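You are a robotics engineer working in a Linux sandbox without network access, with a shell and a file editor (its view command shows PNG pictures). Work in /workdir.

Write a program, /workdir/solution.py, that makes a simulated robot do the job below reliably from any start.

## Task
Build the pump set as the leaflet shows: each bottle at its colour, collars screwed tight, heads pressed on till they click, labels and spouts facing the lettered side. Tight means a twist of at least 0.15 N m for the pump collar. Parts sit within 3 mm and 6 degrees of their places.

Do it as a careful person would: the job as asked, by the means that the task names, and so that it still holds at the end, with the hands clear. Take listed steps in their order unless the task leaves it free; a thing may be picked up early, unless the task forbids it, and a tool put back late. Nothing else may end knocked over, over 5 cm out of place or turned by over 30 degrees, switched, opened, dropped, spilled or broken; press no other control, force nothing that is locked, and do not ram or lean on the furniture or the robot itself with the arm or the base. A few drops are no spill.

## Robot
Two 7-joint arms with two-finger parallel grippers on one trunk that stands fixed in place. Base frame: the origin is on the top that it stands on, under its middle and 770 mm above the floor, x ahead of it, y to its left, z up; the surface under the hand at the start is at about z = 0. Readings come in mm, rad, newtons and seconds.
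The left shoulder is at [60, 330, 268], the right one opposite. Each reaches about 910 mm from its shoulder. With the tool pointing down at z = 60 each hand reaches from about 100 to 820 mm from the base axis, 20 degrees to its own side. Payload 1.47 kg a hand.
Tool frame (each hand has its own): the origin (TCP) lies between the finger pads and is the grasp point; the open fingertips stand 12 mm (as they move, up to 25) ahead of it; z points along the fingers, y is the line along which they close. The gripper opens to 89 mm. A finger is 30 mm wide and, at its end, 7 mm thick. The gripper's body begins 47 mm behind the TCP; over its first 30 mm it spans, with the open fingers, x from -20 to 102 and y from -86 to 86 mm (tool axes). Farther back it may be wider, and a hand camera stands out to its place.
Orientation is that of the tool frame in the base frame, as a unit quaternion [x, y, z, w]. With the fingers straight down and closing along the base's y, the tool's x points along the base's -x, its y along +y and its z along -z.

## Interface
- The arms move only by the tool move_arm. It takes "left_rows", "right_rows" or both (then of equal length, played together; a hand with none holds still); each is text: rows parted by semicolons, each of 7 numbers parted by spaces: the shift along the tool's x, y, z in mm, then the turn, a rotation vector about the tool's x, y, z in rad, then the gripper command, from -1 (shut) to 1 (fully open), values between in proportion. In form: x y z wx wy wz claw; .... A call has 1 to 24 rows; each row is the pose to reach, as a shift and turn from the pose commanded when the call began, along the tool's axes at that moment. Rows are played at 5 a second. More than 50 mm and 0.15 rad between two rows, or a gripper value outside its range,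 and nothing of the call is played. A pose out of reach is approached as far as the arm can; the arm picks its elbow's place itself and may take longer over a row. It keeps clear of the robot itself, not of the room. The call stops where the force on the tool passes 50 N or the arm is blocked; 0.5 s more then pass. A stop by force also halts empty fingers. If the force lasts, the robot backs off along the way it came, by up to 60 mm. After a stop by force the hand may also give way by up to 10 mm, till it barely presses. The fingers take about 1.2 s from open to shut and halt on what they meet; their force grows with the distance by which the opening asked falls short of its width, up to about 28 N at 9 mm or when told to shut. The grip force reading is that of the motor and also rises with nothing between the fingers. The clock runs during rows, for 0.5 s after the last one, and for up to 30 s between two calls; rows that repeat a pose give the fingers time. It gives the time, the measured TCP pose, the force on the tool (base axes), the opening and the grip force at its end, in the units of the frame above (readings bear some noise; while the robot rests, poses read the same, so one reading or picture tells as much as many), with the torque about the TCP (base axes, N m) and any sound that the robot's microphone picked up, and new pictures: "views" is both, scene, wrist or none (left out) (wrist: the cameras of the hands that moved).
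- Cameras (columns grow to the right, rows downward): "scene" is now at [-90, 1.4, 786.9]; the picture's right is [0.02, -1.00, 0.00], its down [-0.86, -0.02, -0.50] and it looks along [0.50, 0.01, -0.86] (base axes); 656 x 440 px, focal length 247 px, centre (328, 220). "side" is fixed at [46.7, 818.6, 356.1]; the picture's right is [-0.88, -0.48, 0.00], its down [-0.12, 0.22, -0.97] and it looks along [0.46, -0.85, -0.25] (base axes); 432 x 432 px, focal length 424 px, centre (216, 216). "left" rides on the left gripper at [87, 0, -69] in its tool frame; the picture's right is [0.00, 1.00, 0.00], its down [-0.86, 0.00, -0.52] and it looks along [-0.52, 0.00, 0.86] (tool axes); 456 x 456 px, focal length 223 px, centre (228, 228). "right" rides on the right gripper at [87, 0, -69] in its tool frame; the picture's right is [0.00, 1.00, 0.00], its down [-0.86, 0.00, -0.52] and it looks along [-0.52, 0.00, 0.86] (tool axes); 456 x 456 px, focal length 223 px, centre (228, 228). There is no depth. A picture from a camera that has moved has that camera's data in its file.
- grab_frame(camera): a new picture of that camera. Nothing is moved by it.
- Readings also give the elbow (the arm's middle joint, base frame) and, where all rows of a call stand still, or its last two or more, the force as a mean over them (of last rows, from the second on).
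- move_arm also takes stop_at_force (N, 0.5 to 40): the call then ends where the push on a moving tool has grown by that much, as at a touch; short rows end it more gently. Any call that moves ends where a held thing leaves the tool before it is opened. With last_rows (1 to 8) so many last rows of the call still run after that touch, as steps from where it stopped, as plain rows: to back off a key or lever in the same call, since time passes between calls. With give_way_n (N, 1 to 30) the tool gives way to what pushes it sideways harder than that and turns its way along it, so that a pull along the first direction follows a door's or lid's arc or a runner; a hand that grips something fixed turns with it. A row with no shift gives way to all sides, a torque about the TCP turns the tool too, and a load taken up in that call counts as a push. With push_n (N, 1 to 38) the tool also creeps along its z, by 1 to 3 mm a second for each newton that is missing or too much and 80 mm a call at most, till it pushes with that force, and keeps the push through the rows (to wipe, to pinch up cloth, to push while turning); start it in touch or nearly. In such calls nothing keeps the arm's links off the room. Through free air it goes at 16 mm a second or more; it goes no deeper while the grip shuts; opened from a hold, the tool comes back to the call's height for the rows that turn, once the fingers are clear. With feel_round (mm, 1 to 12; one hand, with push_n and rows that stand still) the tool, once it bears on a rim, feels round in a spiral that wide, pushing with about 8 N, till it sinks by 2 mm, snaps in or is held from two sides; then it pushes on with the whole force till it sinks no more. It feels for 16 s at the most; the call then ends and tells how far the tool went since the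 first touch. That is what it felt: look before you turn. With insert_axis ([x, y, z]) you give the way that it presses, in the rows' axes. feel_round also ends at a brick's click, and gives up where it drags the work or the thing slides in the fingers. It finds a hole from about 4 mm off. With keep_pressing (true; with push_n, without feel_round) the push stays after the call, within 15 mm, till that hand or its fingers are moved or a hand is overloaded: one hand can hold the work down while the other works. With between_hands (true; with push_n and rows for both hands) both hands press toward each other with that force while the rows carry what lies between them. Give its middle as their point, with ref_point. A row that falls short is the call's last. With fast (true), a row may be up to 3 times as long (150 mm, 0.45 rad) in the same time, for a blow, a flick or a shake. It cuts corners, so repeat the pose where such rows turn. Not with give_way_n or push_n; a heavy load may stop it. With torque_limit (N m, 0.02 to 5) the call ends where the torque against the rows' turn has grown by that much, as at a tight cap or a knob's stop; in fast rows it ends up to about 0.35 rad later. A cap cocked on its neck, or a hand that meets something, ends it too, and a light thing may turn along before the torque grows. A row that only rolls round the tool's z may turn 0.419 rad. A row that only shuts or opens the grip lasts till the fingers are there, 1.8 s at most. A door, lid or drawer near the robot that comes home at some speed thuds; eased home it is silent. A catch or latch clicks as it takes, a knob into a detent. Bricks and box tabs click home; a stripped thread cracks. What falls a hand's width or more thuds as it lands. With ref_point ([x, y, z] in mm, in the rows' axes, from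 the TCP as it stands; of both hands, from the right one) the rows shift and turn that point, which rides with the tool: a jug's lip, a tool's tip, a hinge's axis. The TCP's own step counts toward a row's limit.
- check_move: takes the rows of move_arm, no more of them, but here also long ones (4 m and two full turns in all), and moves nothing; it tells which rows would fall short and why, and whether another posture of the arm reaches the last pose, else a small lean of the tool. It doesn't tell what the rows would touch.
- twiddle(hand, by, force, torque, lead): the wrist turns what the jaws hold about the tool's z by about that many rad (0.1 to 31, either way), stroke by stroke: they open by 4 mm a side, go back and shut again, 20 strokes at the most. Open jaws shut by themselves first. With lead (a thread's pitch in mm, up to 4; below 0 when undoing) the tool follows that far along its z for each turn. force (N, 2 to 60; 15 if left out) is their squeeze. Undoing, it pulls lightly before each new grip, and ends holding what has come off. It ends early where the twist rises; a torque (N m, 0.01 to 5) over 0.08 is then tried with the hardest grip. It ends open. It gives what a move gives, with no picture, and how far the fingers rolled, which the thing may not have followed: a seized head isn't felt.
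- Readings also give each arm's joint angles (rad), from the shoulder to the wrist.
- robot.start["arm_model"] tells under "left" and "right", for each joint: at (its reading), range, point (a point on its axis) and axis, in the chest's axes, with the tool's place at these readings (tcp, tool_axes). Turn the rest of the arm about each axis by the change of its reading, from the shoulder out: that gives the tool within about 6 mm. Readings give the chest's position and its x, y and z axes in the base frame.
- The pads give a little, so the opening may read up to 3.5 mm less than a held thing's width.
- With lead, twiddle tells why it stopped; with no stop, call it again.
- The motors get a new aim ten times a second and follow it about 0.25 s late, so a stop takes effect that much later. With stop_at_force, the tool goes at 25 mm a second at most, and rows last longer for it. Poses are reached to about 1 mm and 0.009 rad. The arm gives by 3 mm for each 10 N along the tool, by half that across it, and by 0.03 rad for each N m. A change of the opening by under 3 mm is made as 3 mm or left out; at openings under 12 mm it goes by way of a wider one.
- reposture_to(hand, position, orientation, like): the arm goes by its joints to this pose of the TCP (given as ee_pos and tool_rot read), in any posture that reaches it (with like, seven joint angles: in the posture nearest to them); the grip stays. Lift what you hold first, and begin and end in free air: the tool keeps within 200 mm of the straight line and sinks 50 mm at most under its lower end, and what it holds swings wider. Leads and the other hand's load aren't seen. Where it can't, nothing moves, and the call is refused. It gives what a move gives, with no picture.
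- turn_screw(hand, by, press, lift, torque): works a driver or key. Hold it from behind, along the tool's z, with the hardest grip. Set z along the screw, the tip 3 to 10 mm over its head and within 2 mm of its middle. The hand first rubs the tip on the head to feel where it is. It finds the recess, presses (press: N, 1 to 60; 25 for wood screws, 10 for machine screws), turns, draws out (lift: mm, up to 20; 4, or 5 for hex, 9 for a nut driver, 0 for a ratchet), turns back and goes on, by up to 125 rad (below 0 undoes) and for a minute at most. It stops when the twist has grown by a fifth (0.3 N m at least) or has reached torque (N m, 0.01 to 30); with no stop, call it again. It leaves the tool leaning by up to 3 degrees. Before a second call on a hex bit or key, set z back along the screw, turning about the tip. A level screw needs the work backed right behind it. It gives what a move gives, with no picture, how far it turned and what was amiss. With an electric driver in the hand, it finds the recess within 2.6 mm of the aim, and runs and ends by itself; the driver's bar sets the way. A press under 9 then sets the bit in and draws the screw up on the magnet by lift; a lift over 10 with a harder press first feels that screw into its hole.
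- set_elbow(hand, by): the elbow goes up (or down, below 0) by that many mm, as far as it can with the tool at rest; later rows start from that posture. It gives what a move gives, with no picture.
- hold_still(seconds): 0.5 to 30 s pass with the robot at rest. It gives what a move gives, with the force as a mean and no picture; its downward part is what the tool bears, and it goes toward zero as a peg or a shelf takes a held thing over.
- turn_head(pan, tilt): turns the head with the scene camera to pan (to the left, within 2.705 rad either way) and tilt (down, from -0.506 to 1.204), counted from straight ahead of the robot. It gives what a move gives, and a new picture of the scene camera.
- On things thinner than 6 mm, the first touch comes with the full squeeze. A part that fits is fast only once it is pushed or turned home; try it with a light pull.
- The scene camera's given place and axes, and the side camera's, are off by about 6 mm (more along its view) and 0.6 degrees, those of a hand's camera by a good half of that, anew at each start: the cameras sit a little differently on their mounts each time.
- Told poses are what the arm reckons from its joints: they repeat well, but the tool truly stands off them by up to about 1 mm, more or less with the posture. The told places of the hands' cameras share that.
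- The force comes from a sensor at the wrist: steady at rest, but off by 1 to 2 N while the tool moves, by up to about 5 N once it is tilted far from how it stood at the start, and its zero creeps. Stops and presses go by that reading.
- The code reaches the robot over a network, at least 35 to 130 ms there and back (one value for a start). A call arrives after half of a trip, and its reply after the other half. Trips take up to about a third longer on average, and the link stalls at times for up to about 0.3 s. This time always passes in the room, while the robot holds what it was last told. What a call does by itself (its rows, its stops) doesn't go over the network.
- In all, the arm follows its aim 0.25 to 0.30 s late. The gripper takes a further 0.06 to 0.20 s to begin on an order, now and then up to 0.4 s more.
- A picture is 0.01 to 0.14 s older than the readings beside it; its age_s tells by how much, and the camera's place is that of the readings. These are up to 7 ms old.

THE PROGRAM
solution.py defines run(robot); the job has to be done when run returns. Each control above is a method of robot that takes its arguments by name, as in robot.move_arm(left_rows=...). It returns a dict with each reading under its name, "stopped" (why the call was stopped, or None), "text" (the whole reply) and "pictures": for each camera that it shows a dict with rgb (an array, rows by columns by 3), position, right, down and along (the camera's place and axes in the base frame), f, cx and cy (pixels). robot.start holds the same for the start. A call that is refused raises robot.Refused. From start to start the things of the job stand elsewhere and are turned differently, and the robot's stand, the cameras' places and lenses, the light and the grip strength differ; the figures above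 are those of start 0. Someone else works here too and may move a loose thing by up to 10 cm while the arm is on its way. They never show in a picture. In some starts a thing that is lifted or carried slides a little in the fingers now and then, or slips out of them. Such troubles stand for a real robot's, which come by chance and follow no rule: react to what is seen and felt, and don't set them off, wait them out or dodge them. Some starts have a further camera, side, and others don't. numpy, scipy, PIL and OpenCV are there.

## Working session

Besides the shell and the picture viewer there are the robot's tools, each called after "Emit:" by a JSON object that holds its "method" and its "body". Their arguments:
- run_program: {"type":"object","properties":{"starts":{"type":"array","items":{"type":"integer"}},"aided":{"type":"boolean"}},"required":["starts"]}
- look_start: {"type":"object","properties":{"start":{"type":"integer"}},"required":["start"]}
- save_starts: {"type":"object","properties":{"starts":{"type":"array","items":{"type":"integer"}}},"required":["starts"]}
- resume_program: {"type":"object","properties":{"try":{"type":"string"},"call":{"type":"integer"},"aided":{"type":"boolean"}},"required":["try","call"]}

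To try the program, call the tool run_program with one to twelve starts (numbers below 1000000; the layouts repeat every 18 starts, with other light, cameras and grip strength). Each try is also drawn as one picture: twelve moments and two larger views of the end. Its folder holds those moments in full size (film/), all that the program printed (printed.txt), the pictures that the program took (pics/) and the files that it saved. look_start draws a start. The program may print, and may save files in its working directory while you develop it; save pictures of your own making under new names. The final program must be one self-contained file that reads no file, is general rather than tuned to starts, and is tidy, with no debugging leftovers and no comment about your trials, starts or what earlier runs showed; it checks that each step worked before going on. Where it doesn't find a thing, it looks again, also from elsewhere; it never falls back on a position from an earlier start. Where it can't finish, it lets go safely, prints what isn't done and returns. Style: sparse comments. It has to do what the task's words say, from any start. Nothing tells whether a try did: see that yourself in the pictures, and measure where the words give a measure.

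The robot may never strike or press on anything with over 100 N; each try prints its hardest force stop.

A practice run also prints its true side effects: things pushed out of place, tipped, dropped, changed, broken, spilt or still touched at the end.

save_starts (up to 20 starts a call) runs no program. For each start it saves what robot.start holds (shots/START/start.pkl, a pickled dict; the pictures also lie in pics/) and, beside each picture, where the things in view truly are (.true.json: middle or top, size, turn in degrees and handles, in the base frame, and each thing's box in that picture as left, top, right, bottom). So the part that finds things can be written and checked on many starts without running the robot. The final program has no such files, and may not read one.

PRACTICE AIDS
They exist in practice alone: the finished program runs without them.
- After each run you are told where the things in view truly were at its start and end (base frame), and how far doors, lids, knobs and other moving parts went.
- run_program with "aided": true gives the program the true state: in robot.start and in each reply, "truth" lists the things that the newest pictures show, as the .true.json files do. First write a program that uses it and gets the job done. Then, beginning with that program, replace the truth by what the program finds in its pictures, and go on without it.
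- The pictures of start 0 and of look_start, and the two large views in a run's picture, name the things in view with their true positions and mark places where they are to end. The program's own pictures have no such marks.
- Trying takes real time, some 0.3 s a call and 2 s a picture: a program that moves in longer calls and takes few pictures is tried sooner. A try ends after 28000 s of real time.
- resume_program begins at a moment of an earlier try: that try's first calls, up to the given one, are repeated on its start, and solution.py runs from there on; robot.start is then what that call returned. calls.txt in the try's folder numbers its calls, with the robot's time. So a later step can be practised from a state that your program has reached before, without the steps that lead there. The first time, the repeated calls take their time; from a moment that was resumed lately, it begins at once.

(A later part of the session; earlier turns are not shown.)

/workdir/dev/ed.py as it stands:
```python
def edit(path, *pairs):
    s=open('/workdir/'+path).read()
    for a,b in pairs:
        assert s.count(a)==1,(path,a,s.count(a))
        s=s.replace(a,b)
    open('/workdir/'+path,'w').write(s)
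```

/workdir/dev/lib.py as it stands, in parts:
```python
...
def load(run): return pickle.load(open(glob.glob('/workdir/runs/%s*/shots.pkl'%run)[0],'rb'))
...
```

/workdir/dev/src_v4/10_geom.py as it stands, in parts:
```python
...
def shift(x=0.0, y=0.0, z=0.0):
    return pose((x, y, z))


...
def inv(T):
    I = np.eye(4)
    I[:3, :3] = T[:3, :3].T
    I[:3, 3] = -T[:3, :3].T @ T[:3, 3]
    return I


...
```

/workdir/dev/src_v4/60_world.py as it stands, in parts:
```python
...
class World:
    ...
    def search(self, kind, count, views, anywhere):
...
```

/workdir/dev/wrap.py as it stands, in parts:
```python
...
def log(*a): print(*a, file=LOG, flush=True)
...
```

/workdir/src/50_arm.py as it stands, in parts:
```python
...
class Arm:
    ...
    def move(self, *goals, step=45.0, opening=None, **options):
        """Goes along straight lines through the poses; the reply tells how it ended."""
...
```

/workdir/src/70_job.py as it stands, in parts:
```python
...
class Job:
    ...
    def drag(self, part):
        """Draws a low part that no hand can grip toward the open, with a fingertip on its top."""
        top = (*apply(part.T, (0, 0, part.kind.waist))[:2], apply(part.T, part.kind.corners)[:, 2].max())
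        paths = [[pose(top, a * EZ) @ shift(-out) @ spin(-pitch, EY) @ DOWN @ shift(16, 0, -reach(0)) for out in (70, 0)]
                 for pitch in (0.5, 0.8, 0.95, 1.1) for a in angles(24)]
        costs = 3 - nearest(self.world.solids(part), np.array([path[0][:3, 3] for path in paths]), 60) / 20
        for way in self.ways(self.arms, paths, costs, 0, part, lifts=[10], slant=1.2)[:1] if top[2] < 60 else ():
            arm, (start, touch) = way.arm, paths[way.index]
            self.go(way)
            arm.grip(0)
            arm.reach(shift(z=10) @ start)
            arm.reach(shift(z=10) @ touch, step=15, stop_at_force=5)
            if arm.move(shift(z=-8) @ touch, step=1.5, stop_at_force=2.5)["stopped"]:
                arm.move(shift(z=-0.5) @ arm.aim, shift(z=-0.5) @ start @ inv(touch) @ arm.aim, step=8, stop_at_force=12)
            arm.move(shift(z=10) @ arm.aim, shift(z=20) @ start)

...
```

```bash
cd /workdir; grep -v "shot\|repo\|peek\|(sup" runs/037_start106/log.txt | awk '/no collar/{f=1} /plan collar None/{f=1} f' | cut -c1-170 | head -60
```

```text
 plan collar None
 examined collar [ 428.4 -233.6    7.6] yaw 3.4 tilt 23.9
 plan collar ('right', np.float64(16.5), 'to get it out of a tight spot', 'lean 6', array([-0.79, -0.67,  0.89,  2.42,  0.59,  1.14,  2.64]))
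  #74 [855.8] r move rise<travel<go<pick<fetch<install p[427.5, -238.4, 225.5] w88.5 F[0, 0, 0]  
 track collar [ 428.1 -237.6   16.7] err [0.1 0.4 0.7] yaw 3.6/104.0 tilt 24.0/23.0
  #79 [866.0] r move reach<pick<fetch<install p[422.6, -238.5, 89.4] w44.4 F[0, 0, 0]  
 track collar [ 428.1 -237.3   16.8] err [0.1 0.7 0.8] yaw 3.1/104.0 tilt 23.8/23.0
  #81 [867.4] r move take<pick<fetch<install p[424.4, -237.7, 64.9] w44.4 F[0, 1, 0]  
  #82 [869.1] r move take<pick<fetch<install p[427.2, -237.0, 36.6] w44.4 F[0, 0, 0] {'stop_at_force': 6} 
  #83 [871.0] r move grip<take<pick<fetch<install p[427.4, -237.6, 38.0] w37.4 F[-3, 0, 7]  
  #84 [873.0] r move pick<fetch<install p[422.8, -238.5, 94.0] w33.2 F[0, 0, 0]  
  #85 [874.8] r move rise<travel<go<put_down<install p[421.8, -238.8, 236.0] w33.2 F[0, 0, 0]  
  #88 [879.9] r move put_down<install p[440.6, 89.2, 76.1] w33.2 F[0, 1, 0]  
  #89 [882.7] r move put_down<install p[439.8, 89.0, 33.8] w33.2 F[0, 0, 0] {'stop_at_force': 3} stopped in row 9 (right hand): the force on the tool changed by as much a
  #90 [884.0] r move grip<let_go<put_down<install p[439.8, 88.9, 33.7] w44.4 F[0, 0, 0]  
  #91 [885.8] r move let_go<put_down<install p[444.4, 86.1, 86.5] w44.4 F[0, 0, 0]  
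!! Setback ('the collar lies awkwardly',) install
 examined collar [ 477.6 -189.2    9.1] yaw -3.0 tilt 0.0
 plan collar None
 examined collar [438.3  90.    0.6] yaw -10.4 tilt 0.0
 plan collar ('left', np.float64(0.0), 'to put it in its place', 'lean 0', array([ 0.57, -0.07, -0.  ,  2.12, -0.  ,  1.1 ,  1.95]))
  #107 [914.0] l move rise<travel<go<pick<fetch<install p[440.4, 89.6, 226.1] w88.5 F[0, 0, 0]  
   POSTURE off [ 0.57 -0.07 -0.    2.12 -0.    1.1   1.95] [-0.22 -0.    0.21 -0.    0.02  0.   -0.01]
 track collar [437.5  90.2  10.6] err [-0.5  0.2  0.6] yaw -10.3/-134.0 tilt 0.0/0.0
  #110 [916.9] l move reach<pick<fetch<install p[437.7, 90.4, 74.8] w45.1 F[0, 0, 0]  
 track collar [438.6  90.4  10.6] err [0.6 0.4 0.6] yaw -10.4/-134.0 tilt 0.0/0.0
  #112 [918.2] l move take<pick<fetch<install p[438.6, 90.5, 57.3] w45.1 F[0, 0, 0]  
  #113 [920.0] l move take<pick<fetch<install p[438.6, 90.2, 29.9] w45.1 F[0, 0, 0] {'stop_at_force': 6} 
  #114 [921.4] l move grip<take<pick<fetch<install p[438.6, 90.3, 29.8] w33.9 F[0, 0, 0]  
  #115 [922.7] l move pick<fetch<install p[438.5, 90.5, 50.6] w33.9 F[0, 0, 0]  
  #116 [924.3] l move rise<travel<go<insert<install p[437.8, 90.2, 229.2] w33.9 F[0, 0, 0]  
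    first 0.39 best 0.95 n 166 of 6
 load collar slid [ 0.   0.  -0.3] [ 0.1  0.  -0. ] [308.4 163.  208.9] err [-0.6 -0.  -0.1] yaw -121.7/114.0 tilt 0.2/0.0
 caddy [308.9 163.1  19.9] err [-0.1  0.1 -0.1] yaw -121.5/-122.0 tilt 0.0/0.0
 on_seat pump 1 sup 0.93 n 45 off [ 0.2 -0.7  0. ] [308.3 163.3  93.3] err [0.3 0.3 0.3] yaw -121.5/-1.0 tilt 0.0/0.0
  #119 [929.4] l move reach<insert<install p[308.4, 163.4, 198.6] w33.9 F[0, 0, 0] {'stop_at_force': 8} 
    first 0.93 best 0.95 n 167 of 3
 load collar slid [ 0.1 -0.1 -0.3] [-0. -0. -0.] [308.3 163.4 179. ] err [0.3 0.4 0. ] yaw -121.6/114.0 tilt 0.3/0.0
 caddy [309.3 163.4  19.9] err [ 0.3  0.4 -0.1] yaw -121.6/-122.0 tilt 0.0/0.0
 on_seat pump 1 sup 0.85 n 33 off [ 0.2 -0.8  0. ] [308.5 163.5  93.3] err [0.5 0.5 0.3] yaw -121.6/-1.0 tilt 0.0/0.0
  #121 [930.5] l move reach<insert<install p[308.4, 163.4, 198.5] w33.9 F[0, 0, 0] {'stop_at_force': 8} 
  #122 [933.8] l move lower<insert<install p[309.4, 162.9, 145.8] w33.9 F[0, 0, 0] {'stop_at_force': 4} stopped in row 12 (left hand): the force on the tool changed by as
  #123 [935.1] l move grip<let_go<insert<install p[309.4, 162.9, 145.8] w45.1 F[0, 0, 0]  
  #124 [936.8] l move let_go<insert<install p[308.4, 163.8, 190.9] w45.1 F[0, 0, 0]  
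 caddy [309.  163.2  19.9] err [ 0.   0.2 -0.1] yaw -121.5/-122.0 tilt 0.1/0.0
 on_seat collar 1 sup 0.91 n 119 off [ 0.3 -0.1  1. ] [308.9 163.  126.9] err [-0.1 -0.   0.9] yaw -121.6/114.0 tilt 0.1/0.0
== call 125 t 937 cpu 31 tighten [1]
  #126 [938.2] l move rise<travel<go<regrip<tighten p[307.4, 164.6, 226.3] w45.1 F[0, 0, 0]  
 caddy [310.  163.3  19.9] err [ 1.   0.3 -0.1] yaw -121.5/-122.0 tilt 0.1/0.0
  #129 [941.4] l move reach<regrip<tighten p[310.0, 163.4, 190.3] w45.1 F[0, 0, 0]  
 caddy [309.9 163.   19.9] err [ 0.9 -0.  -0.1] yaw -121.6/-122.0 tilt 0.1/0.0
 on_seat collar 1 sup 0.80 n 119 off [ 0.1 -0.9  1.3] [309.2 163.3 127.2] err [0.2 0.3 1.2] yaw -121.3/114.0 tilt 0.1/0.0
  #131 [942.6] l move take<regrip<tighten p[308.5, 163.5, 174.6] w45.1 F[0, 0, 0]  
  #132 [944.4] l move take<regrip<tighten p[309.1, 163.3, 146.3] w45.1 F[0, 0, 0] {'stop_at_force': 6} 
  #133 [945.7] l move grip<take<regrip<tighten p[309.0, 163.4, 146.3] w33.2 F[0, 0, 0]  
  #134 [949.4] l move roll<tighten p[309.3, 162.8, 144.7] w33.2 F[-1, 0, 3] {'push_n': 4, 'torque_limit': 0.18} 
  #135 [950.6] l move grip<tighten p[309.2, 163.6, 143.6] w45.1 F[0, 0, 0]  
  #136 [953.7] l move roll<tighten p[309.0, 163.4, 144.4] w45.1 F[0, 0, 0]  
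  #137 [955.2] l move grip<tighten p[309.0, 163.4, 143.9] w33.2 F[0, 0, 0]  
  #138 [959.8] l move roll<tighten p[309.1, 162.9, 141.4] w33.2 F[-1, 0, 4] {'push_n': 4, 'torque_limit': 0.18} 
```

```bash
cd /workdir; grep -v "shot\|repo\|peek\|(sup" runs/037_start106/log.txt | awk '/install \[.collar., 2/{f=1} f' | grep -v "^ caddy\|on_seat\|head " | cut -c1-190 | head -60; cat runs/037_start106/printed.txt; tail -1 runs/037_start106/log.txt
```

```text
== call 145 t 984 cpu 32 install ['collar', 2]
 examined collar [ 477.6 -189.2    9.1] yaw -3.0 tilt 0.0
 plan collar None
  #146 [986.5] l move rise<travel<go<drag<fetch<install p[309.0, 162.9, 226.3] w50.0 F[0, 0, 0]  
  #148 [993.5] l move grip<drag<fetch<install p[397.3, -189.1, 244.2] w0.0 F[0, 0, 0]  
  #149 [995.2] l move reach<drag<fetch<install p[396.6, -189.2, 65.8] w0.0 F[0, 0, 0]  
  #150 [998.6] l move reach<drag<fetch<install p[467.8, -189.2, 66.4] w0.0 F[0, 0, 0] {'stop_at_force': 5} 
  #151 [1001.7] l move drag<fetch<install p[467.8, -189.4, 49.2] w0.0 F[0, 0, 2] {'stop_at_force': 2.5} 
  #152 [1003.1] l move drag<fetch<install p[396.7, -189.0, 76.5] w0.0 F[0, -1, 0]  
!! Surprise ('no collar is within reach',) fetch<install
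  #153 [1004.6] l move rise<survey p[396.4, -188.6, 243.4] w0.0 F[0, 0, -1]  
  #154 [1006.7] l move grip<survey p[396.6, -188.9, 244.4] w88.5 F[0, 0, 0]  
  #167 [1024.0] r move grip<survey p[200.6, -475.1, 369.8] w88.9 F[0, 1, 0]  
survey: caddy [309.1 162.9  -0.1] yaw -121.5 tilt 0.0 rack [ 395.7 -125.7   -0.7] yaw -90.6 tilt 0.1 tray [353.8 398.4  -0.7] yaw 87.2 tilt 0.0 
     collar [ 478.6 -189.9    8.4] yaw -6.1 tilt 7.6 False
 examined collar [ 477.1 -188.8    8.3] yaw -6.4 tilt 0.0
 plan collar None
  #209 [1101.0] r move rise<travel<park<go<drag<fetch<ins p[477.2, -189.7, 226.0] w88.9 F[0, 1, 0]  
  #214 [1113.5] l move grip<drag<fetch<install p[396.4, -188.4, 243.5] w0.0 F[0, 0, 0]  
  #215 [1115.2] l move reach<drag<fetch<install p[396.4, -188.8, 65.1] w0.0 F[0, 0, 0]  
  #216 [1118.6] l move reach<drag<fetch<install p[466.9, -188.3, 65.3] w0.0 F[0, -1, 0] {'stop_at_force': 5} 
  #217 [1122.1] l move drag<fetch<install p[467.1, -189.0, 49.3] w0.0 F[0, 0, 0] {'stop_at_force': 2.5} stopped in row 13 (left hand): the force on the tool changed by as much as was asked; 
  #218 [1125.8] l move drag<fetch<install p[397.2, -188.7, 51.3] w0.0 F[2, 0, 4] {'stop_at_force': 12} 
   OFF by [0.1 0.3 2.5]
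  #219 [1126.9] l move drag<fetch<install p[395.6, -188.5, 75.3] w0.0 F[0, 0, 0]  
!! Surprise ('no collar is within reach',) fetch<install
  #220 [1128.4] l move rise<survey p[395.1, -188.1, 244.4] w0.0 F[0, 0, 0]  
  #221 [1130.5] l move grip<survey p[395.5, -188.4, 244.5] w88.9 F[0, 0, 0]  
survey: caddy [309.  162.8  -0. ] yaw -121.6 tilt 0.0 rack [ 395.8 -125.8   -0.5] yaw -90.6 tilt 0.1 tray [353.7 398.3  -0.9] yaw 87.1 tilt 0.0 
     collar [ 407.  -188.8    6.9] yaw 1.8 tilt 0.0 True
 examined collar [ 407.  -188.8    6.9] yaw 1.8 tilt 0.0
 plan collar ('left', np.float64(1.5), 'to put it in its place', 'lean 0', array([ 0.98,  0.55,  0.  ,  1.29, -0.  ,  1.31, -2.13]))
 track collar [ 408.1 -188.1   16.9] err [ 1.1 -0.1 -1.1] yaw 1.8/-131.0 tilt 0.0/0.0
  #261 [1204.0] l move reach<pick<fetch<install p[407.7, -187.3, 80.8] w44.8 F[0, 0, 0]  
 track collar [ 408.1 -187.6   17.1] err [ 1.1  0.4 -0.9] yaw 1.8/-131.0 tilt 0.0/0.0
  #263 [1205.3] l move take<pick<fetch<install p[408.0, -187.7, 64.5] w44.8 F[0, 0, 0]  
  #264 [1207.1] l move take<pick<fetch<install p[408.1, -187.5, 36.1] w44.8 F[0, 0, 0] {'stop_at_force': 6} 
  #265 [1208.5] l move grip<take<pick<fetch<install p[408.1, -187.5, 36.4] w33.2 F[0, 0, 0]  
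  #266 [1209.8] l move pick<fetch<install p[407.8, -187.8, 56.2] w33.2 F[0, 0, 0]  
  #267 [1212.2] l move rise<travel<go<insert<install p[407.7, -187.2, 229.1] w33.2 F[0, 0, 0]  
    first 0.85 best 0.96 n 166 of 16
 load collar slid [-0.1  0.   0.7] [-0.1 -0.9  0. ] [270.9  99.8 211.1] err [-1.1  0.8  0.1] yaw 148.6/16.0 tilt 1.1/0.0
  #270 [1218.6] l move reach<insert<install p[270.2, 100.2, 197.7] w33.2 F[0, 0, 0] {'stop_at_force': 8} 
    first 0.89 best 0.97 n 166 of 3
 load collar slid [-0.1  0.1  0.7] [-0.1 -0.9  0. ] [270.6  99.8 179.1] err [-0.4  0.8 -0.9] yaw 148.4/16.0 tilt 0.2/1.0
  #272 [1219.8] l move reach<insert<install p[270.2, 100.2, 197.9] w33.2 F[0, 0, 0] {'stop_at_force': 8} 
  #273 [1222.8] l move lower<insert<install p[271.0, 99.8, 152.0] w33.2 F[0, 0, 0] {'stop_at_force': 4} stopped in row 12 (left hand): the force on the tool changed by as much as was asked; 
  #274 [1223.9] l move lower<insert<install p[269.4, 100.4, 154.0] w33.2 F[0, 0, 0]  
  #275 [1225.3] l move lower<insert<install p[269.4, 100.7, 148.5] w33.2 F[0, 0, 0] {'stop_at_force': 3} 
  #276 [1226.7] l move lower<insert<install p[270.1, 100.0, 144.3] w33.2 F[0, 0, 0] {'stop_at_force': 4} stopped in row 2 (left hand): the force on the tool changed by as much as was asked; 
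  #277 [1228.0] l move grip<let_go<insert<install p[270.1, 100.0, 144.3] w45.1 F[0, 0, 0]  
  #278 [1229.7] l move let_go<insert<install p[269.3, 100.9, 189.4] w45.1 F[0, 0, 0]  
  #280 [1231.0] l move rise<travel<park<finish p[268.9, 101.5, 226.3] w45.1 F[0, 0, 0]  
end t 1234 cpu 69 move errors [0.5  1.05 1.51]
[885] the collar lies awkwardly
[1003] no collar is within reach
[1126] no collar is within reach
The pump set is built.
end t 1234 cpu 69 move errors [0.5  1.05 1.51]
```

```bash
cd /workdir/dev; python3 - <<'E'
from ed import edit
edit('src/70_job.py',
('''            if arm.move(shift(z=-8) @ touch, step=1.5, stop_at_force=2.5)["stopped"]:
                arm.move(shift(z=-0.5) @ arm.aim, shift(z=-0.5) @ start @ inv(touch) @ arm.aim, step=8, stop_at_force=12)
''','''            arm.move(shift(z=-12) @ touch, step=1.5, stop_at_force=2.5)
            arm.move(shift(z=-0.5) @ arm.aim, shift(z=-0.5) @ start @ inv(touch) @ arm.aim, step=8, stop_at_force=12)
'''))
E
cd ..; grep -v "shot\|repo\|peek\|(sup" runs/036_start100/log.txt | awk '/install \[.head., 0/{f=1} f' | grep "stop_at_force': 26\|on_seat head\|==\|!!\|\*\*\|press\|lower" | cut -c1-230 | head -60
```

```text
== call 370 t 667 cpu 88 install ['head', 0]
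  #386 [690.3] l move lower<insert<install p[310.2, 32.6, 190.7] w24.8 F[0, 1, -1] {'stop_at_force': 4} stopped in row 5 (left hand): the force on the tool changed by as much as was asked; the commanded pose now lies on the row's 
  #387 [692.5] l move insert<install p[310.9, 32.4, 183.4] w24.8 F[-1, 3, 10] {'stop_at_force': 26} heard: snap
 on_seat head 0 sup 0.97 n 73 off [ 0.5  0.  -1.8] [322.1  28.  158.3] err [-0.9  0.  -1.7] yaw 67.4/67.0 tilt 0.0/0.0
== call 391 t 696 cpu 90 install ['head', 1]
** injected askew [np.float64(0.5)]
  #451 [789.7] l move lower<insert<install p[337.6, 100.7, 190.7] w24.4 F[0, 1, 0] {'stop_at_force': 4} stopped in row 5 (left hand): the force on the tool changed by as much as was asked; the commanded pose now lies on the row's 
  #452 [791.9] l move insert<install p[339.0, 99.9, 183.3] w23.9 F[-1, 3, 11] {'stop_at_force': 26} heard: snap
 on_seat head 1 sup 0.88 n 77 off [-0.5 -0.2 -0.5] [353.1 101.8 159.5] err [ 0.1 -0.2 -2.5] yaw 95.0/95.0 tilt 0.1/5.0
== call 456 t 796 cpu 107 install ['head', 2]
!! Surprise ('no head is in sight',) fetch<install
 on_seat head 2 sup 0.20 n 196 off [ 0.7 -0.2  5.7] [368.5 183.6 166. ] err [15.5 81.6  4. ] yaw -177.8/95.0 tilt 0.4/5.0
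  #511 [877.9] l move lower<insert<install p[368.2, 168.9, 191.3] w24.4 F[0, 1, -1] {'stop_at_force': 4} stopped in row 5 (left hand): the force on the tool changed by as much as was asked; the commanded pose now lies on the row's
  #512 [880.1] l move insert<install p[369.4, 168.3, 183.8] w24.4 F[-1, 3, 10] {'stop_at_force': 26} heard: snap
 on_seat head 2 sup 0.97 n 74 off [-0.1  0.1 -2.4] [381.6 163.9 157.8] err [-0.4  0.9 -2.2] yaw 66.7/66.0 tilt 0.0/0.0
== call 516 t 884 cpu 118 point_spout [0]
 on_seat head 0 sup 0.91 n 74 off [ 0.3 -0.  -1.5] [322.5  28.2 158.7] err [-0.5  0.2 -1.3] yaw 67.5/67.0 tilt 0.1/0.0
== call 520 t 889 cpu 119 point_spout [1]
 on_seat head 1 sup 0.89 n 75 off [-0.5  0.1 -0.8] [352.7 102.2 159.4] err [-0.3  0.2 -2.6] yaw 95.6/95.0 tilt 0.1/5.0
 on_seat head 1 sup 0.89 n 73 off [-1.1  0.7 -2.4] [352.2 101.5 157.8] err [-0.8 -0.5 -4.2] yaw 94.4/95.0 tilt 0.1/5.0
 on_seat head 1 sup 0.79 n 73 off [-0.2  0.2 -0. ] [351.7  95.9 160.2] err [ 0.7 -0.1 -1.8] yaw 67.4/67.0 tilt 0.1/5.0
== call 536 t 906 cpu 122 point_spout [2]
 on_seat head 2 sup 1.00 n 74 off [-0.3  0.  -2. ] [381.4 163.8 158.2] err [-0.6  0.8 -1.8] yaw 66.5/66.0 tilt 0.1/0.0
```

```bash
cd /workdir; cat src/10_geom.py src/30_fit.py
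```

```text
"""Builds the pump set: bottles into the caddy, then pumps, collars and heads.

Lengths are in mm and angles in rad; a pose is a 4x4 matrix in the base frame.
"""
import collections
import contextlib
import functools
import itertools

import cv2
import numpy as np
from scipy.linalg import block_diag
from scipy.spatial import ConvexHull
from scipy.spatial.transform import Rotation

EX, EY, EZ = np.eye(3)


# ---------------------------------------------------------------- geometry

def norm(v):
    return float(np.linalg.norm(v))


def unit(v):
    v = np.asarray(v, float)
    return v / np.maximum(np.linalg.norm(v, axis=-1, keepdims=True), 1e-12)


def pose(at=(0, 0, 0), turn=(0, 0, 0)):
    T = np.eye(4)
    T[:3, :3] = Rotation.from_rotvec(np.array(turn, float)).as_matrix()
    T[:3, 3] = at
    return T


def shift(x=0.0, y=0.0, z=0.0):
    return pose((x, y, z))


def spin(angle, axis=EZ):
    return pose(turn=angle * axis)


def frame(at, z, x):
    z = unit(z)
    x = unit(np.asarray(x, float) - z * np.dot(x, z))
    T = np.eye(4)
    T[:3] = np.column_stack([x, np.cross(z, x), z, at])
    return T


def inv(T):
    I = np.eye(4)
    I[:3, :3] = T[:3, :3].T
    I[:3, 3] = -T[:3, :3].T @ T[:3, 3]
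    return I


def apply(T, X):
    return np.asarray(X, float) @ T[:3, :3].T + T[:3, 3]


def rotvec(T):
    return Rotation.from_matrix(T[..., :3, :3]).as_rotvec()


def between(a, b):
    return float(np.arccos(np.clip(np.dot(unit(a), unit(b)), -1, 1)))


def tilt(T):
    return between(T[:3, 2], EZ)


def heading(T):
    return float(np.arctan2(T[1, 0], T[0, 0]))


def wrap(angle, period=2 * np.pi):
    return (angle + period / 2) % period - period / 2


def gap(A, B):
    return norm(A[:3, 3] - B[:3, 3])


def blend(A, B, part):
    T = A @ pose(turn=part * rotvec(inv(A) @ B))
    T[:3, 3] = A[:3, 3] + part * (B[:3, 3] - A[:3, 3])
    return T


def angles(n):
    return np.arange(n) * 2 * np.pi / n


def box(xs, ys, zs):
    return np.array(list(itertools.product(xs, ys, zs)), float)


def ring(r, z, n=32):
    a = angles(n)
    return np.column_stack([r * np.cos(a), r * np.sin(a), np.full(n, float(z))])


def lathe(*profile, n=32):
    return np.vstack([ring(r, z, n) for r, z in profile])


def pad(xs, ys, z):
    return box(xs, ys, [z])


class Piece:
    """A convex solid or, with a facing, a flat mark. tone tells how it stands out in a picture."""

    def __init__(self, points, tone=None, facing=None):
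        self.points, self.tone, self.facing = np.asarray(points, float), tone, facing
        self.middle = (self.points.max(0) + self.points.min(0)) / 2
        self.radius = np.linalg.norm(self.points - self.middle, axis=1).max()
        if facing is None:
            self.planes = np.unique(ConvexHull(self.points).equations.round(4), axis=0)

    def distance(self, X):
        return (X @ self.planes[:, :3].T + self.planes[:, 3]).max(-1)

    def entry(self, eye, rays, grow=0.0):
        """Where each ray enters the solid, in units of its length; inf if it misses."""
        slope = rays @ self.planes[:, :3].T
        slope[np.abs(slope) < 1e-9] = 1e-9
        t = (grow - self.planes[:, :3] @ eye - self.planes[:, 3]) / slope
        first = np.where(slope < 0, t, -np.inf).max(1)
        last = np.where(slope > 0, t, np.inf).min(1)
        return np.where((first < last) & (last > 0), first, np.inf)


def skin(pieces, spacing):
    """Points on the surfaces of the pieces, about so far apart."""
    found = []
    for piece in pieces:
        if piece.facing is None:
            X = piece.points
            for a, b, c in X[ConvexHull(X).simplices]:
                n = int(max(norm(a - b), norm(b - c), norm(a - c)) / spacing) + 1
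                i, j = np.triu_indices(n + 1)
                found.append(a + np.outer(n - j, b - a) / n + np.outer(i, c - a) / n)
    found = np.vstack(found)
    return found[np.unique(np.round(found / spacing), axis=0, return_index=True)[1]]


# ---------------------------------------------------------------- fitting shapes to pictures

class Mount:
    """Where a camera sits on what carries it, and the gains that undo its colour cast."""

    def __init__(self, told):
        self.told, self.T = told, told.copy()
        self.gains = np.ones(3, np.float32)


class View:
    def __init__(self, picture, mount, carrier, width=None):
        self.rgb = picture["rgb"].astype(np.float32)
        red, _, blue = cv2.split(self.rgb)
        self.layers = np.dstack([self.rgb, 255 * (red - blue) / (red + blue + 30)])
        self.f, self.centre = picture["f"], np.array([picture["cx"], picture["cy"]]) - 0.5
        self.size = np.array(self.rgb.shape[1::-1])
        self.mount, self.carrier, self.width = mount, carrier, width
        self.hidden = np.zeros(self.rgb.shape[:2], np.uint8)
        if width is not None:
            self.cover(finger_pads(width) + finger_backs(width) + PALM, carrier, 3)

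    @property
    def T(self):
        return self.carrier @ self.mount.T

    @property
    def eye(self):
        return self.T[:3, 3]

    def pixels(self, X):
        c = apply(inv(self.T), X)
        return self.centre + self.f * c[..., :2] / np.maximum(c[..., 2:], 1.0)

    def rays(self, uv):
        n = (np.asarray(uv, float) - self.centre) / self.f
        return np.concatenate([n, np.ones_like(n[..., :1])], -1) @ self.T[:3, :3].T

    def on_level(self, uv, z):
        rays = self.rays(uv)
        return self.eye + rays * (z - self.eye[2]) / np.minimum(rays[..., 2:], -0.05)

    def scale(self, X):
        """Pixels to the mm at X."""
        return self.f / max(apply(inv(self.T), X)[2], 1.0)

    def inside(self, uv, edge=2):
        return ((uv >= edge) & (uv <= self.size - 1 - edge)).all(-1)

    def sample(self, image, uv, smooth=cv2.INTER_LINEAR):
        grid = np.asarray(uv, np.float32).reshape(-1, 1, 2)
        parts = [cv2.remap(image, grid[i:i + 30000], None, smooth, borderMode=cv2.BORDER_REPLICATE)
                 for i in range(0, len(grid), 30000)]
        return np.concatenate(parts).reshape(uv.shape[:-1] + image.shape[2:])

    def clear(self, uv):
        return self.inside(uv) & (self.sample(self.hidden, uv, cv2.INTER_NEAREST) == 0)

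    def silhouette(self, pieces, T, grow=0):
        mask = np.zeros_like(self.hidden)
        for piece in pieces:
            X = apply(T, piece.points)
            if apply(inv(self.T), X)[:, 2].max() > 5:
                hull = cv2.convexHull(np.clip(self.pixels(X), -2e4, 2e4).astype(np.float32))
                cv2.fillConvexPoly(mask, np.round(hull * 16).astype(np.int32), 1, shift=4)
        return cv2.dilate(mask, disc(grow)) if grow else mask

    def cover(self, pieces, T, grow):
        self.hidden |= self.silhouette(pieces, T, grow)


def disc(r):
    return cv2.getStructuringElement(cv2.MORPH_ELLIPSE, (2 * r + 1, 2 * r + 1))


def in_sight(screens, eye, X):
    """Which points are not hidden from the eye."""
    seen = np.ones(len(X), bool)
    centre = X.mean(0)
    spread = np.linalg.norm(X - centre, axis=1).max()
    for pieces, T in screens:
        back = inv(T)
        start, ray = apply(back, eye), back[:3, :3] @ (centre - eye)
        for piece in pieces:
            along = np.clip(np.dot(piece.middle - start, ray) / np.dot(ray, ray), 0, 1)
            if piece.facing is None and norm(start + along * ray - piece.middle) < piece.radius + spread + 1:
                seen &= piece.entry(start, (X - eye) @ T[:3, :3], 1.0) > 0.985
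    return seen


def find_edges(view, at, normal, tone, span):
    """For each outline point: how far along its normal the picture's edge lies, and how strong that is."""
    wide = max(3, int(1.2 * span))
    s = np.arange(-2 * span - wide - 1, 2 * span + wide + 1.1) / 2
    line = at[:, None] + s[None, :, None] * normal[:, None]
    side = normal[:, None, ::-1] * (1, -1)
    profile = sum(view.sample(view.layers, line + k * side, cv2.INTER_CUBIC) for k in (-1, 0, 1)) / 3
    n = len(s) - 2 * wide
    slope = sum(profile[:, wide + k:][:, :n] - profile[:, wide - k:][:, :n] for k in range(1, wide + 1)) / wide
    s = s[wide:-wide]
    strength = np.where(tone.any(1)[:, None], (slope * tone[:, None]).sum(2), np.linalg.norm(slope, axis=2) / 1.5)
    peak = (strength[:, 1:-1] >= strength[:, :-2]) & (strength[:, 1:-1] > strength[:, 2:])
    merit = np.where(peak, np.minimum(strength[:, 1:-1], 40 * span) * np.exp(-0.5 * (s[1:-1] / span) ** 2), 0)
    k, row = merit.argmax(1) + 1, np.arange(len(at))
    a, b, c = strength[row, k - 1], strength[row, k], strength[row, k + 1]
    offset = s[k] + 0.25 * np.clip((c - a) / np.maximum(2 * b - a - c, 1e-6), -1, 1)
    return offset, np.where(merit.max(1) > 0, b, 0)


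class Body:
    """A shape at a pose, which a fit may change by about slack (shift and turn) and twist (a turn about its own z).

    The pose of a held body is in the tool's frame. support is the share of its outline that lies on edges.
    """

    def __init__(self, pieces, T, slack, pivot=(0, 0, 0), held=False, screens=(), twist=0.0):
        self.pieces, self.T, self.guess, self.pivot = pieces, T.copy(), T.copy(), np.array(pivot, float)
        axis = np.append(np.zeros(3), twist * T[:3, 2])
        self.spread = np.diag(np.maximum(slack, 1e-5) ** 2) + np.outer(axis, axis)
        self.held, self.screens = held, screens
        self.support, self.count, self.merit = 0.0, 0, 0.0

    def seen_from(self, view):
        return view.carrier @ self.T if self.held else self.T

    def outline(self, view, spacing=2.5):
        """The visible edge points, with their outward normals in the picture and their tones."""
        T = self.seen_from(view)
        eye = apply(inv(T), view.eye)
        found = [(np.zeros((0, 3)), np.zeros((0, 2)), np.zeros((0, 4)))]
        for piece in self.pieces:
            if piece.facing is not None and np.dot(unit(eye - piece.middle), piece.facing) < 0.2:
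                continue
            X = apply(T, piece.points)
            if apply(inv(view.T), X)[:, 2].min() < 15:
                continue
            uv = view.pixels(X)
            order = cv2.convexHull(uv.astype(np.float32), returnPoints=False)[:, 0]
            step = uv[np.roll(order, -1)] - uv[order]
            length = np.linalg.norm(step, axis=1)
            ends = np.cumsum(length)
            along = np.arange(spacing / 2, ends[-1], spacing)
            if len(along) < 3:
                continue
            i = np.searchsorted(ends, along)
            part = (1 - (ends[i] - along) / length[i])[:, None]
            P = piece.points[order[i]] * (1 - part) + piece.points[np.roll(order, -1)[i]] * part
            normal = unit(step[i])[:, ::-1] * (1, -1)
            at = view.pixels(apply(T, P))
            keep = view.inside(at) if self.held else view.clear(at)
            if not keep.any():
                continue
            P, normal, at = P[keep], normal[keep], at[keep]
            keep = np.ones(len(P), bool)
            beside = view.rays(at + 1.5 * normal) @ T[:3, :3]
            for other in self.pieces:
                if other is piece or other.facing is not None:
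                    continue
                if piece.facing is None:
                    keep &= np.isinf(other.entry(eye, beside))
                else:
                    keep &= other.entry(eye, P - eye) > 1 - 1.5 / norm(eye)
            tone = np.zeros(4) if piece.tone is None else piece.tone
            found.append((P[keep], normal[keep], np.tile(tone, (keep.sum(), 1))))
        P, normal, tone = (np.concatenate(column) for column in zip(*found))
        keep = in_sight(self.screens, apply(self.T, eye), apply(self.T, P)) if len(P) else slice(0)
        return P[keep], normal[keep], tone[keep]

    def match(self, view, within):
        """Pairs the outline's points with edges of the picture that lie within so many mm."""
        P, normal, tone = self.outline(view)
        if not len(P):
            return []
        X = apply(self.seen_from(view), P)
        at, span = view.pixels(X), np.clip(round(2 * within * view.scale(X.mean(0))) / 2, 1.5, 14)
        offset, strength = find_edges(view, at, normal, tone, span)
        return [(view, P, normal, at + normal * offset[:, None], np.clip((strength - 6) / 20, 0, 1), span)]

    def refine(self, views, spans=(3, 2, 1, 0), mount=None):
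        """Moves the body, and the camera's mount if given, till the outline lies on the pictures' edges.

        spans tells, round by round, within how many mm the edges are sought.
        """
        loose = np.array((2, 2, 3, 0.006, 0.006, 0.006) if mount else [1e-7] * 6)
        stiffness = block_diag(np.linalg.inv(self.spread), np.diag(loose ** -2))
        for within in spans:
            matches = [match for view in views for match in self.match(view, within)]
            for _ in range(4):
                centre, moved = apply(self.T, self.pivot), inv(mount.told) @ mount.T if mount else np.eye(4)
                drift = np.concatenate([centre - apply(self.guess, self.pivot), rotvec(self.T @ inv(self.guess)),
                                        moved[:3, 3], rotvec(moved)])
                H, g, hits, self.count = stiffness.copy(), stiffness @ drift, 0, 0
                for view, P, normal, edge, weight, span in matches:
                    T = self.seen_from(view)
                    X = apply(T, P)
                    c = apply(inv(view.T), X)
                    miss = ((view.pixels(X) - edge) * normal).sum(1)
                    pull = view.f / c[:, 2:] * np.column_stack([normal, -(normal * c[:, :2]).sum(1) / c[:, 2]])
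                    own = pull @ (self.T @ inv(T) @ view.T)[:3, :3].T
                    J = np.hstack([own, np.cross((P - self.pivot) @ self.T[:3, :3].T, own), -pull, -np.cross(c, pull)])
                    w = weight / (1 + (miss / (0.5 * span - 0.3)) ** 2) ** 2
                    H += J.T @ (J * w[:, None])
                    g += J.T @ (w * miss)
                    hits += ((weight > 0.2) & (np.abs(miss) < 0.9)).sum()
                    self.count += len(P)
                step = -np.linalg.solve(H, g)
                self.T = pose(centre + step[:3], step[3:6]) @ pose(-centre) @ self.T
                self.support = hits / max(self.count, 1)
                if mount:
                    mount.T = mount.T @ pose(step[6:9], step[9:])
        return self
```

```bash
cd /workdir/dev; cat > ft.py <<'E'
import pickle,glob,sys,numpy as np
for d in sorted(glob.glob('../runs/0[23]*')):
    try: S=pickle.load(open(d+'/shots.pkl','rb'))
    except Exception as e: continue
    last={}
    for s in S[-8:]:
        for t in s['truth'] or []:
            if t['name'] in('pump head','dip tube pump','pump collar') and t['centre'][2]>85 or 'bottle' in t['name'] and 'pump' in t['name']:
                last[(t['name'],round(t['centre'][0]/30),round(t['centre'][1]/30))]=t
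    out={}
    for (n,_,_),t in last.items(): out.setdefault(n.split()[-1],[]).append((int(t['centre'][2]),t['tilt']))
    print(d[8:],{k:v for k,v in out.items() if k=='head' or any(x[1]>1 for x in v)})
E
python3 ft.py
```

```text
023_start43 {'head': [(160, 2), (160, 0), (161, 1)]}
023_start44 {'head': [(161, 1), (161, 1), (161, 2)]}
023_start47 {'head': [(160, 1), (160, 1), (320, 49), (160, 1)]}
023_start48 {'head': [(160, 0), (160, 0), (320, 48), (160, 2)]}
023_start52 {'head': [(160, 0), (160, 1), (160, 1)]}
023_start53 {'head': [(161, 2), (160, 1), (160, 0)]}
024_start57 {}
024_start60 {}
024_start64 {'pump': [(93, 0), (311, 5), (272, 4), (272, 4), (271, 4), (271, 1)]}
024_start67 {'bottle': [(68, 0), (78, 10), (64, 0)]}
024_start68 {'head': [(161, 1), (161, 2), (181, 1), (160, 1), (161, 2)]}
024_start69 {}
031_start69 {'bottle': [(68, 0), (68, 0), (24, 90)]}
032_start60 {'head': [(161, 0), (161, 0)]}
032_start75 {'head': [(160, 1), (160, 2), (311, 91), (160, 1)]}
032_start78 {'head': [(160, 3), (160, 0), (160, 1)]}
032_start82 {'head': [(161, 1), (160, 0), (390, 47), (161, 2)]}
032_start85 {}
032_start87 {'head': [(160, 2), (160, 1), (320, 48), (160, 1)]}
033_start103 {}
033_start60 {'head': [(160, 1), (160, 1), (160, 3)]}
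033_start85 {'head': [(160, 1), (160, 0), (160, 0)]}
033_start96 {'head': [(160, 0), (160, 1), (160, 2)]}
034_start103 {'head': [(160, 0), (160, 1), (161, 1)]}
034_start90 {'head': [(160, 2), (160, 0), (333, 91), (160, 1)]}
034_start91 {'head': [(161, 1), (160, 1), (161, 0)]}
034_start92 {}
034_start94 {'head': [(160, 1), (160, 3), (160, 1), (160, 3)]}
034_start95 {'head': [(160, 3), (160, 0), (160, 1)]}
035_start101 {'head': [(160, 2), (160, 1)]}
035_start102 {'head': [(160, 1), (160, 1), (160, 1)]}
035_start104 {'head': [(161, 2), (160, 1), (182, 3), (161, 1)]}
035_start92 {'head': [(160, 1), (161, 2), (160, 1)]}
035_start98 {'head': [(160, 0), (161, 1), (161, 1)]}
035_start99 {'head': [(160, 1), (161, 4), (160, 1), (161, 1)]}
036_start100 {'head': [(160, 0), (160, 0), (162, 5)]}
036_start101 {'head': [(160, 2), (160, 0), (160, 1)]}
036_start106 {}
036_start107 {'head': [(161, 1), (160, 0), (160, 0), (161, 0)]}
036_start93 {'head': [(161, 1), (161, 1), (160, 1)]}
036_start97 {'head': [(160, 1), (161, 0), (160, 0)]}
037_start106 {}
```

```bash
cd /workdir/dev; cat > ft2.py <<'E'
import pickle,glob,sys,re,numpy as np
rows=[]
for d in sorted(glob.glob('../runs/0[23]*')):
    try: L=open(d+'/log.txt').read().split('\n')
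    except Exception: continue
    for i,l in enumerate(L):
        if "stop_at_force': 26" in l:
            load=[x for x in L[max(i-30,0):i] if x.startswith(' load head')]
            plan=[x for x in L[:i] if x.startswith(' plan head')]
            after=[x for x in L[i:i+25] if x.startswith(' on_seat head')]
            mv=[x for x in L[i-14:i+1] if re.search(r'(reach<insert|lower<insert|move insert|mv insert)',x)]
            if not load or not after or 'tilt' not in after[0] or '/' not in after[0]: continue
            P=[np.array(eval(re.search(r'p(\[.*?\])',x).group(1))) for x in mv]
            h=[p for p,x in zip(P,mv) if 'reach' in x][-1]
            w=re.search(r' w([\d.]+)',l).group(1); F=re.search(r'F(\[.*?\])',l).group(1)
            rows.append((float(after[0].split('/')[-1]),d[8:],'hover',load[-1].split('tilt ')[-1],re.search(r'slid (\[.*?\] \[.*?\])',load[-1]).group(1),'lower',(P[-2]-h).round(1),'press',(P[-1]-P[-2]).round(1),len([x for x in mv if 'lower' in x]),w,F,plan[-1].split("'")[3][3:7],plan[-1].split("'")[5]))
rows.sort(key=lambda r:-r[0])
for r in rows[:22]+rows[-12:]: print(*r)
print(np.bincount([int(r[0]) for r in rows]))
E
python3 ft2.py
```

```text
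5.0 036_start100 hover 1.3/8.0 [ 1.3  1.8 -0.1] [ 5.5 -2.  -1.5] lower [  0.8  -0.1 -12.8] press [ 1.4 -0.8 -7.4] 1 23.9 [-1, 3, 11] pass lean 19
4.0 035_start99 hover 0.7/1.0 [-1.5  1.8  0.7] [6.3 4.1 6. ] lower [  0.1  -0.3 -12.6] press [ 1.3 -1.7 -8.4] 1 24.5 [-1, 2, 10] pass lean 41
3.0 023_start53 hover 0.4/1.0 [-0.3  0.3  0.9] [1.2 0.4 2.7] lower [  0.2  -0.2 -12.5] press [ 1.4 -1.4 -7.3] 1 24.1 [-1, 3, 13] put  lean 0
3.0 032_start78 hover 0.7/3.0 [ 0.2 -0.7  0.5] [-2.1  0.5 -2.8] lower [ -0.3  -0.3 -11.7] press [ 1.9  1.4 -8.2] 1 23.9 [-2, -3, 14] put  lean 0
3.0 033_start60 hover 0.2/1.0 [-0.2 -0.4  0.4] [-1.2  0.4 -0.5] lower [  1.3   0.3 -12. ] press [ 1.5  1.2 -6.8] 3 24.5 [-2, -3, 17] put  lean 0
3.0 034_start94 hover 0.2/3.0 [ 0.2 -0.4 -0.4] [-0.6 -0.1  0.8] lower [  0.    0.  -13.6] press [ 1.8 -1.3 -7.7] 1 25.2 [0, 2, 15] pass lean 6
3.0 034_start95 hover 0.3/1.0 [-0.1 -0.4  1.2] [-1.1  0.  -0.2] lower [  0.6  -0.3 -11.7] press [ 0.3  2.1 -7.8] 1 24.9 [-3, -3, 12] put  lean 0
2.0 023_start43 hover 0.6/3.0 [-0.1 -0.7 -2.8] [ 0.6  0.  -0.4] lower [  0.5  -1.2 -12.1] press [-0.1  1.3 -8.8] 3 25.0 [-2, -1, 10] pass lean 2
2.0 023_start44 hover 0.7/0.0 [-0.1 -1.2 -1.8] [ 0.4 -0.   1. ] lower [  0.2   1.5 -11.6] press [  0.1   0.8 -10.7] 1 24.8 [-1, -1, 10] put  lean 0
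2.0 023_start48 hover 0.1/2.0 [ 0.   1.3 -1.1] [ 0.1 -0.3  0.5] lower [ -2.2  -0.8 -11.4] press [ 0.6  1.  -8.9] 5 25.2 [-1, -2, 14] pass lean 6
2.0 024_start68 hover 0.2/1.0 [-0.1  0.7  0. ] [ 0.1  0.1 -1. ] lower [  0.2   0.4 -13.1] press [ 1.7  1.8 -7.3] 1 25.0 [-1, -2, 10] put  lean 10
2.0 032_start75 hover 0.1/2.0 [0.  0.7 1.6] [ 0.2 -0.1 15.1] lower [  0.4  -0.2 -13.1] press [ 1.3  1.3 -6.8] 1 24.0 [-1, -2, 12] put  lean 0
2.0 032_start82 hover 0.3/1.0 [-0.1  1.  -1.2] [2.3 0.4 2.3] lower [  0.2  -0.3 -11. ] press [ 2.8 -0.9 -7.7] 1 24.0 [-2, 2, 13] pass lean 19
2.0 032_start87 hover 0.2/1.0 [ 0.1 -0.3  1.2] [-1.2 -0.  -0.5] lower [  0.   -0.6 -11.2] press [ 1.6 -1.4 -7.8] 1 24.8 [-2, 2, 13] put  lean 0
2.0 033_start96 hover 0.2/1.0 [-0.2 -0.3  1.3] [-1.1  0.3 -1.2] lower [  0.2   0.9 -11.8] press [ 2.1  0.2 -7.6] 1 24.0 [-1, -2, 13] put  lean 0
2.0 034_start90 hover 0.3/1.0 [-0.  -0.3  1.5] [-1.3  0.  -0.3] lower [  0.9   0.4 -11.4] press [ 1.3  1.6 -7.4] 1 24.8 [-2, -2, 13] put  lean 0
2.0 035_start101 hover 0.2/1.0 [-0.2 -0.4  0.5] [-1.3  0.1  0.4] lower [  0.4  -0.4 -12.3] press [ 1.8 -1.2 -7.3] 1 24.8 [-2, 3, 14] put  lean 0
2.0 035_start104 hover 1.1/1.0 [-0.   0.3  1.6] [  1.6   0.1 -15. ] lower [  0.4   0.2 -12.5] press [ 0.9  1.5 -7.6] 1 23.9 [-2, 0, 12] put  lean 12
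2.0 035_start92 hover 0.4/1.0 [ 0.1  0.2 -0.1] [ 1.1 -0.  -0.6] lower [  0.3  -0.3 -12.4] press [ 1.9 -0.8 -7. ] 1 24.8 [-2, 1, 12] put  lean 0
2.0 036_start101 hover 0.3/2.0 [-0.  -0.3  0.9] [-1.3  0.1 -0.3] lower [ -0.3   0.4 -11.6] press [ 1.5 -2.1 -7.1] 1 24.8 [-3, 2, 14] pass lean 4
2.0 036_start93 hover 0.1/0.0 [-0.2  0.1 -0.3] [ 0.2  0.1 -0.4] lower [ -0.2   0.4 -11. ] press [ 0.1  3.7 -8. ] 1 24.8 [-3, 1, 14] put  lean 0
1.0 023_start43 hover 0.5/1.0 [-0.1  0.1  0.9] [-0.1  0.  -0.1] lower [  0.7   0.8 -11.4] press [1.1 2.8 0. ] 1 25.0 [-5, -3, 22] put  lean 0
0.0 034_start90 hover 0.1/0.0 [0.  0.4 0.5] [0.6 0.  0. ] lower [ -0.5  -0.1 -12.5] press [ 0.9  1.4 -7.8] 1 24.8 [-2, -1, 12] put  lean 0
0.0 034_start91 hover 0.3/0.0 [ 0.1 -0.2 -0.6] [-0.3 -0.  -0.1] lower [ -0.1   0.4 -12.8] press [ 1.   1.6 -7.6] 1 24.8 [-2, -2, 10] put  lean 14
0.0 034_start91 hover 0.2/1.0 [-0.   0.2  0.5] [ 0.6 -0.  -0.3] lower [  0.4   0.1 -12.4] press [ 0.7  1.4 -7.6] 1 24.8 [-1, -2, 10] put  lean 0
0.0 034_start95 hover 0.4/0.0 [0.  0.2 0.1] [ 0.3  0.  -0.1] lower [ -0.1  -0.1 -12.4] press [ 0.7  1.7 -7.5] 1 24.9 [-2, -2, 11] put  lean 0
0.0 035_start98 hover 0.2/0.0 [0.3 0.2 0.6] [ 0.7 -0.1 -0. ] lower [ -0.5  -0.6 -10.9] press [ 1.5  0.8 -8.4] 9 24.8 [-3, -3, 15] put  lean 0
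0.0 036_start100 hover 0.4/1.0 [ 0.  -0.  -0.4] [-0.2 -0.   0.3] lower [  0.7  -0.5 -13.3] press [ 0.7 -0.2 -7.3] 1 24.8 [-1, 3, 10] put  lean 0
0.0 036_start100 hover 0.3/0.0 [-0.  -0.1 -1.4] [-0.3  0.1 -0.3] lower [  0.3   0.3 -14.7] press [ 1.2 -0.6 -7.5] 1 24.4 [-1, 3, 10] put  lean 0
0.0 036_start101 hover 0.3/1.0 [-0.   0.2  0.2] [ 0.4  0.  -0.3] lower [  0.8  -0.5 -12.9] press [ 0.7 -0.3 -7.9] 1 24.8 [-2, 2, 12] put  lean 0
0.0 036_start107 hover 0.3/1.0 [-0.  -0.1 -0.2] [-0.1  0.1  0.4] lower [  0.5  -1.  -12.6] press [ 0.7 -0.8 -8.1] 1 24.3 [-2, 1, 13] put  lean 0
0.0 036_start107 hover 0.3/1.0 [ 0.1 -0.3  0.2] [-0.6  0.  -0.8] lower [  0.    0.1 -11.3] press [ 1.4 -1.6 -8. ] 1 24.8 [-3, 0, 16] put  lean 0
0.0 036_start97 hover 0.5/0.0 [0.1 0.4 0.1] [ 1.  -0.1  0.2] lower [  0.1   0.4 -12.3] press [ 0.4  1.6 -7.9] 1 24.8 [-1, -2, 11] put  lean 0
0.0 036_start97 hover 0.4/0.0 [0.1 0.8 2.1] [  2.3   0.2 -11.1] lower [ -0.1   0.6 -12.8] press [ 0.2  0.9 -7.7] 1 24.4 [-1, -2, 10] put  lean 0
[25 46 14  5  1  1]
```

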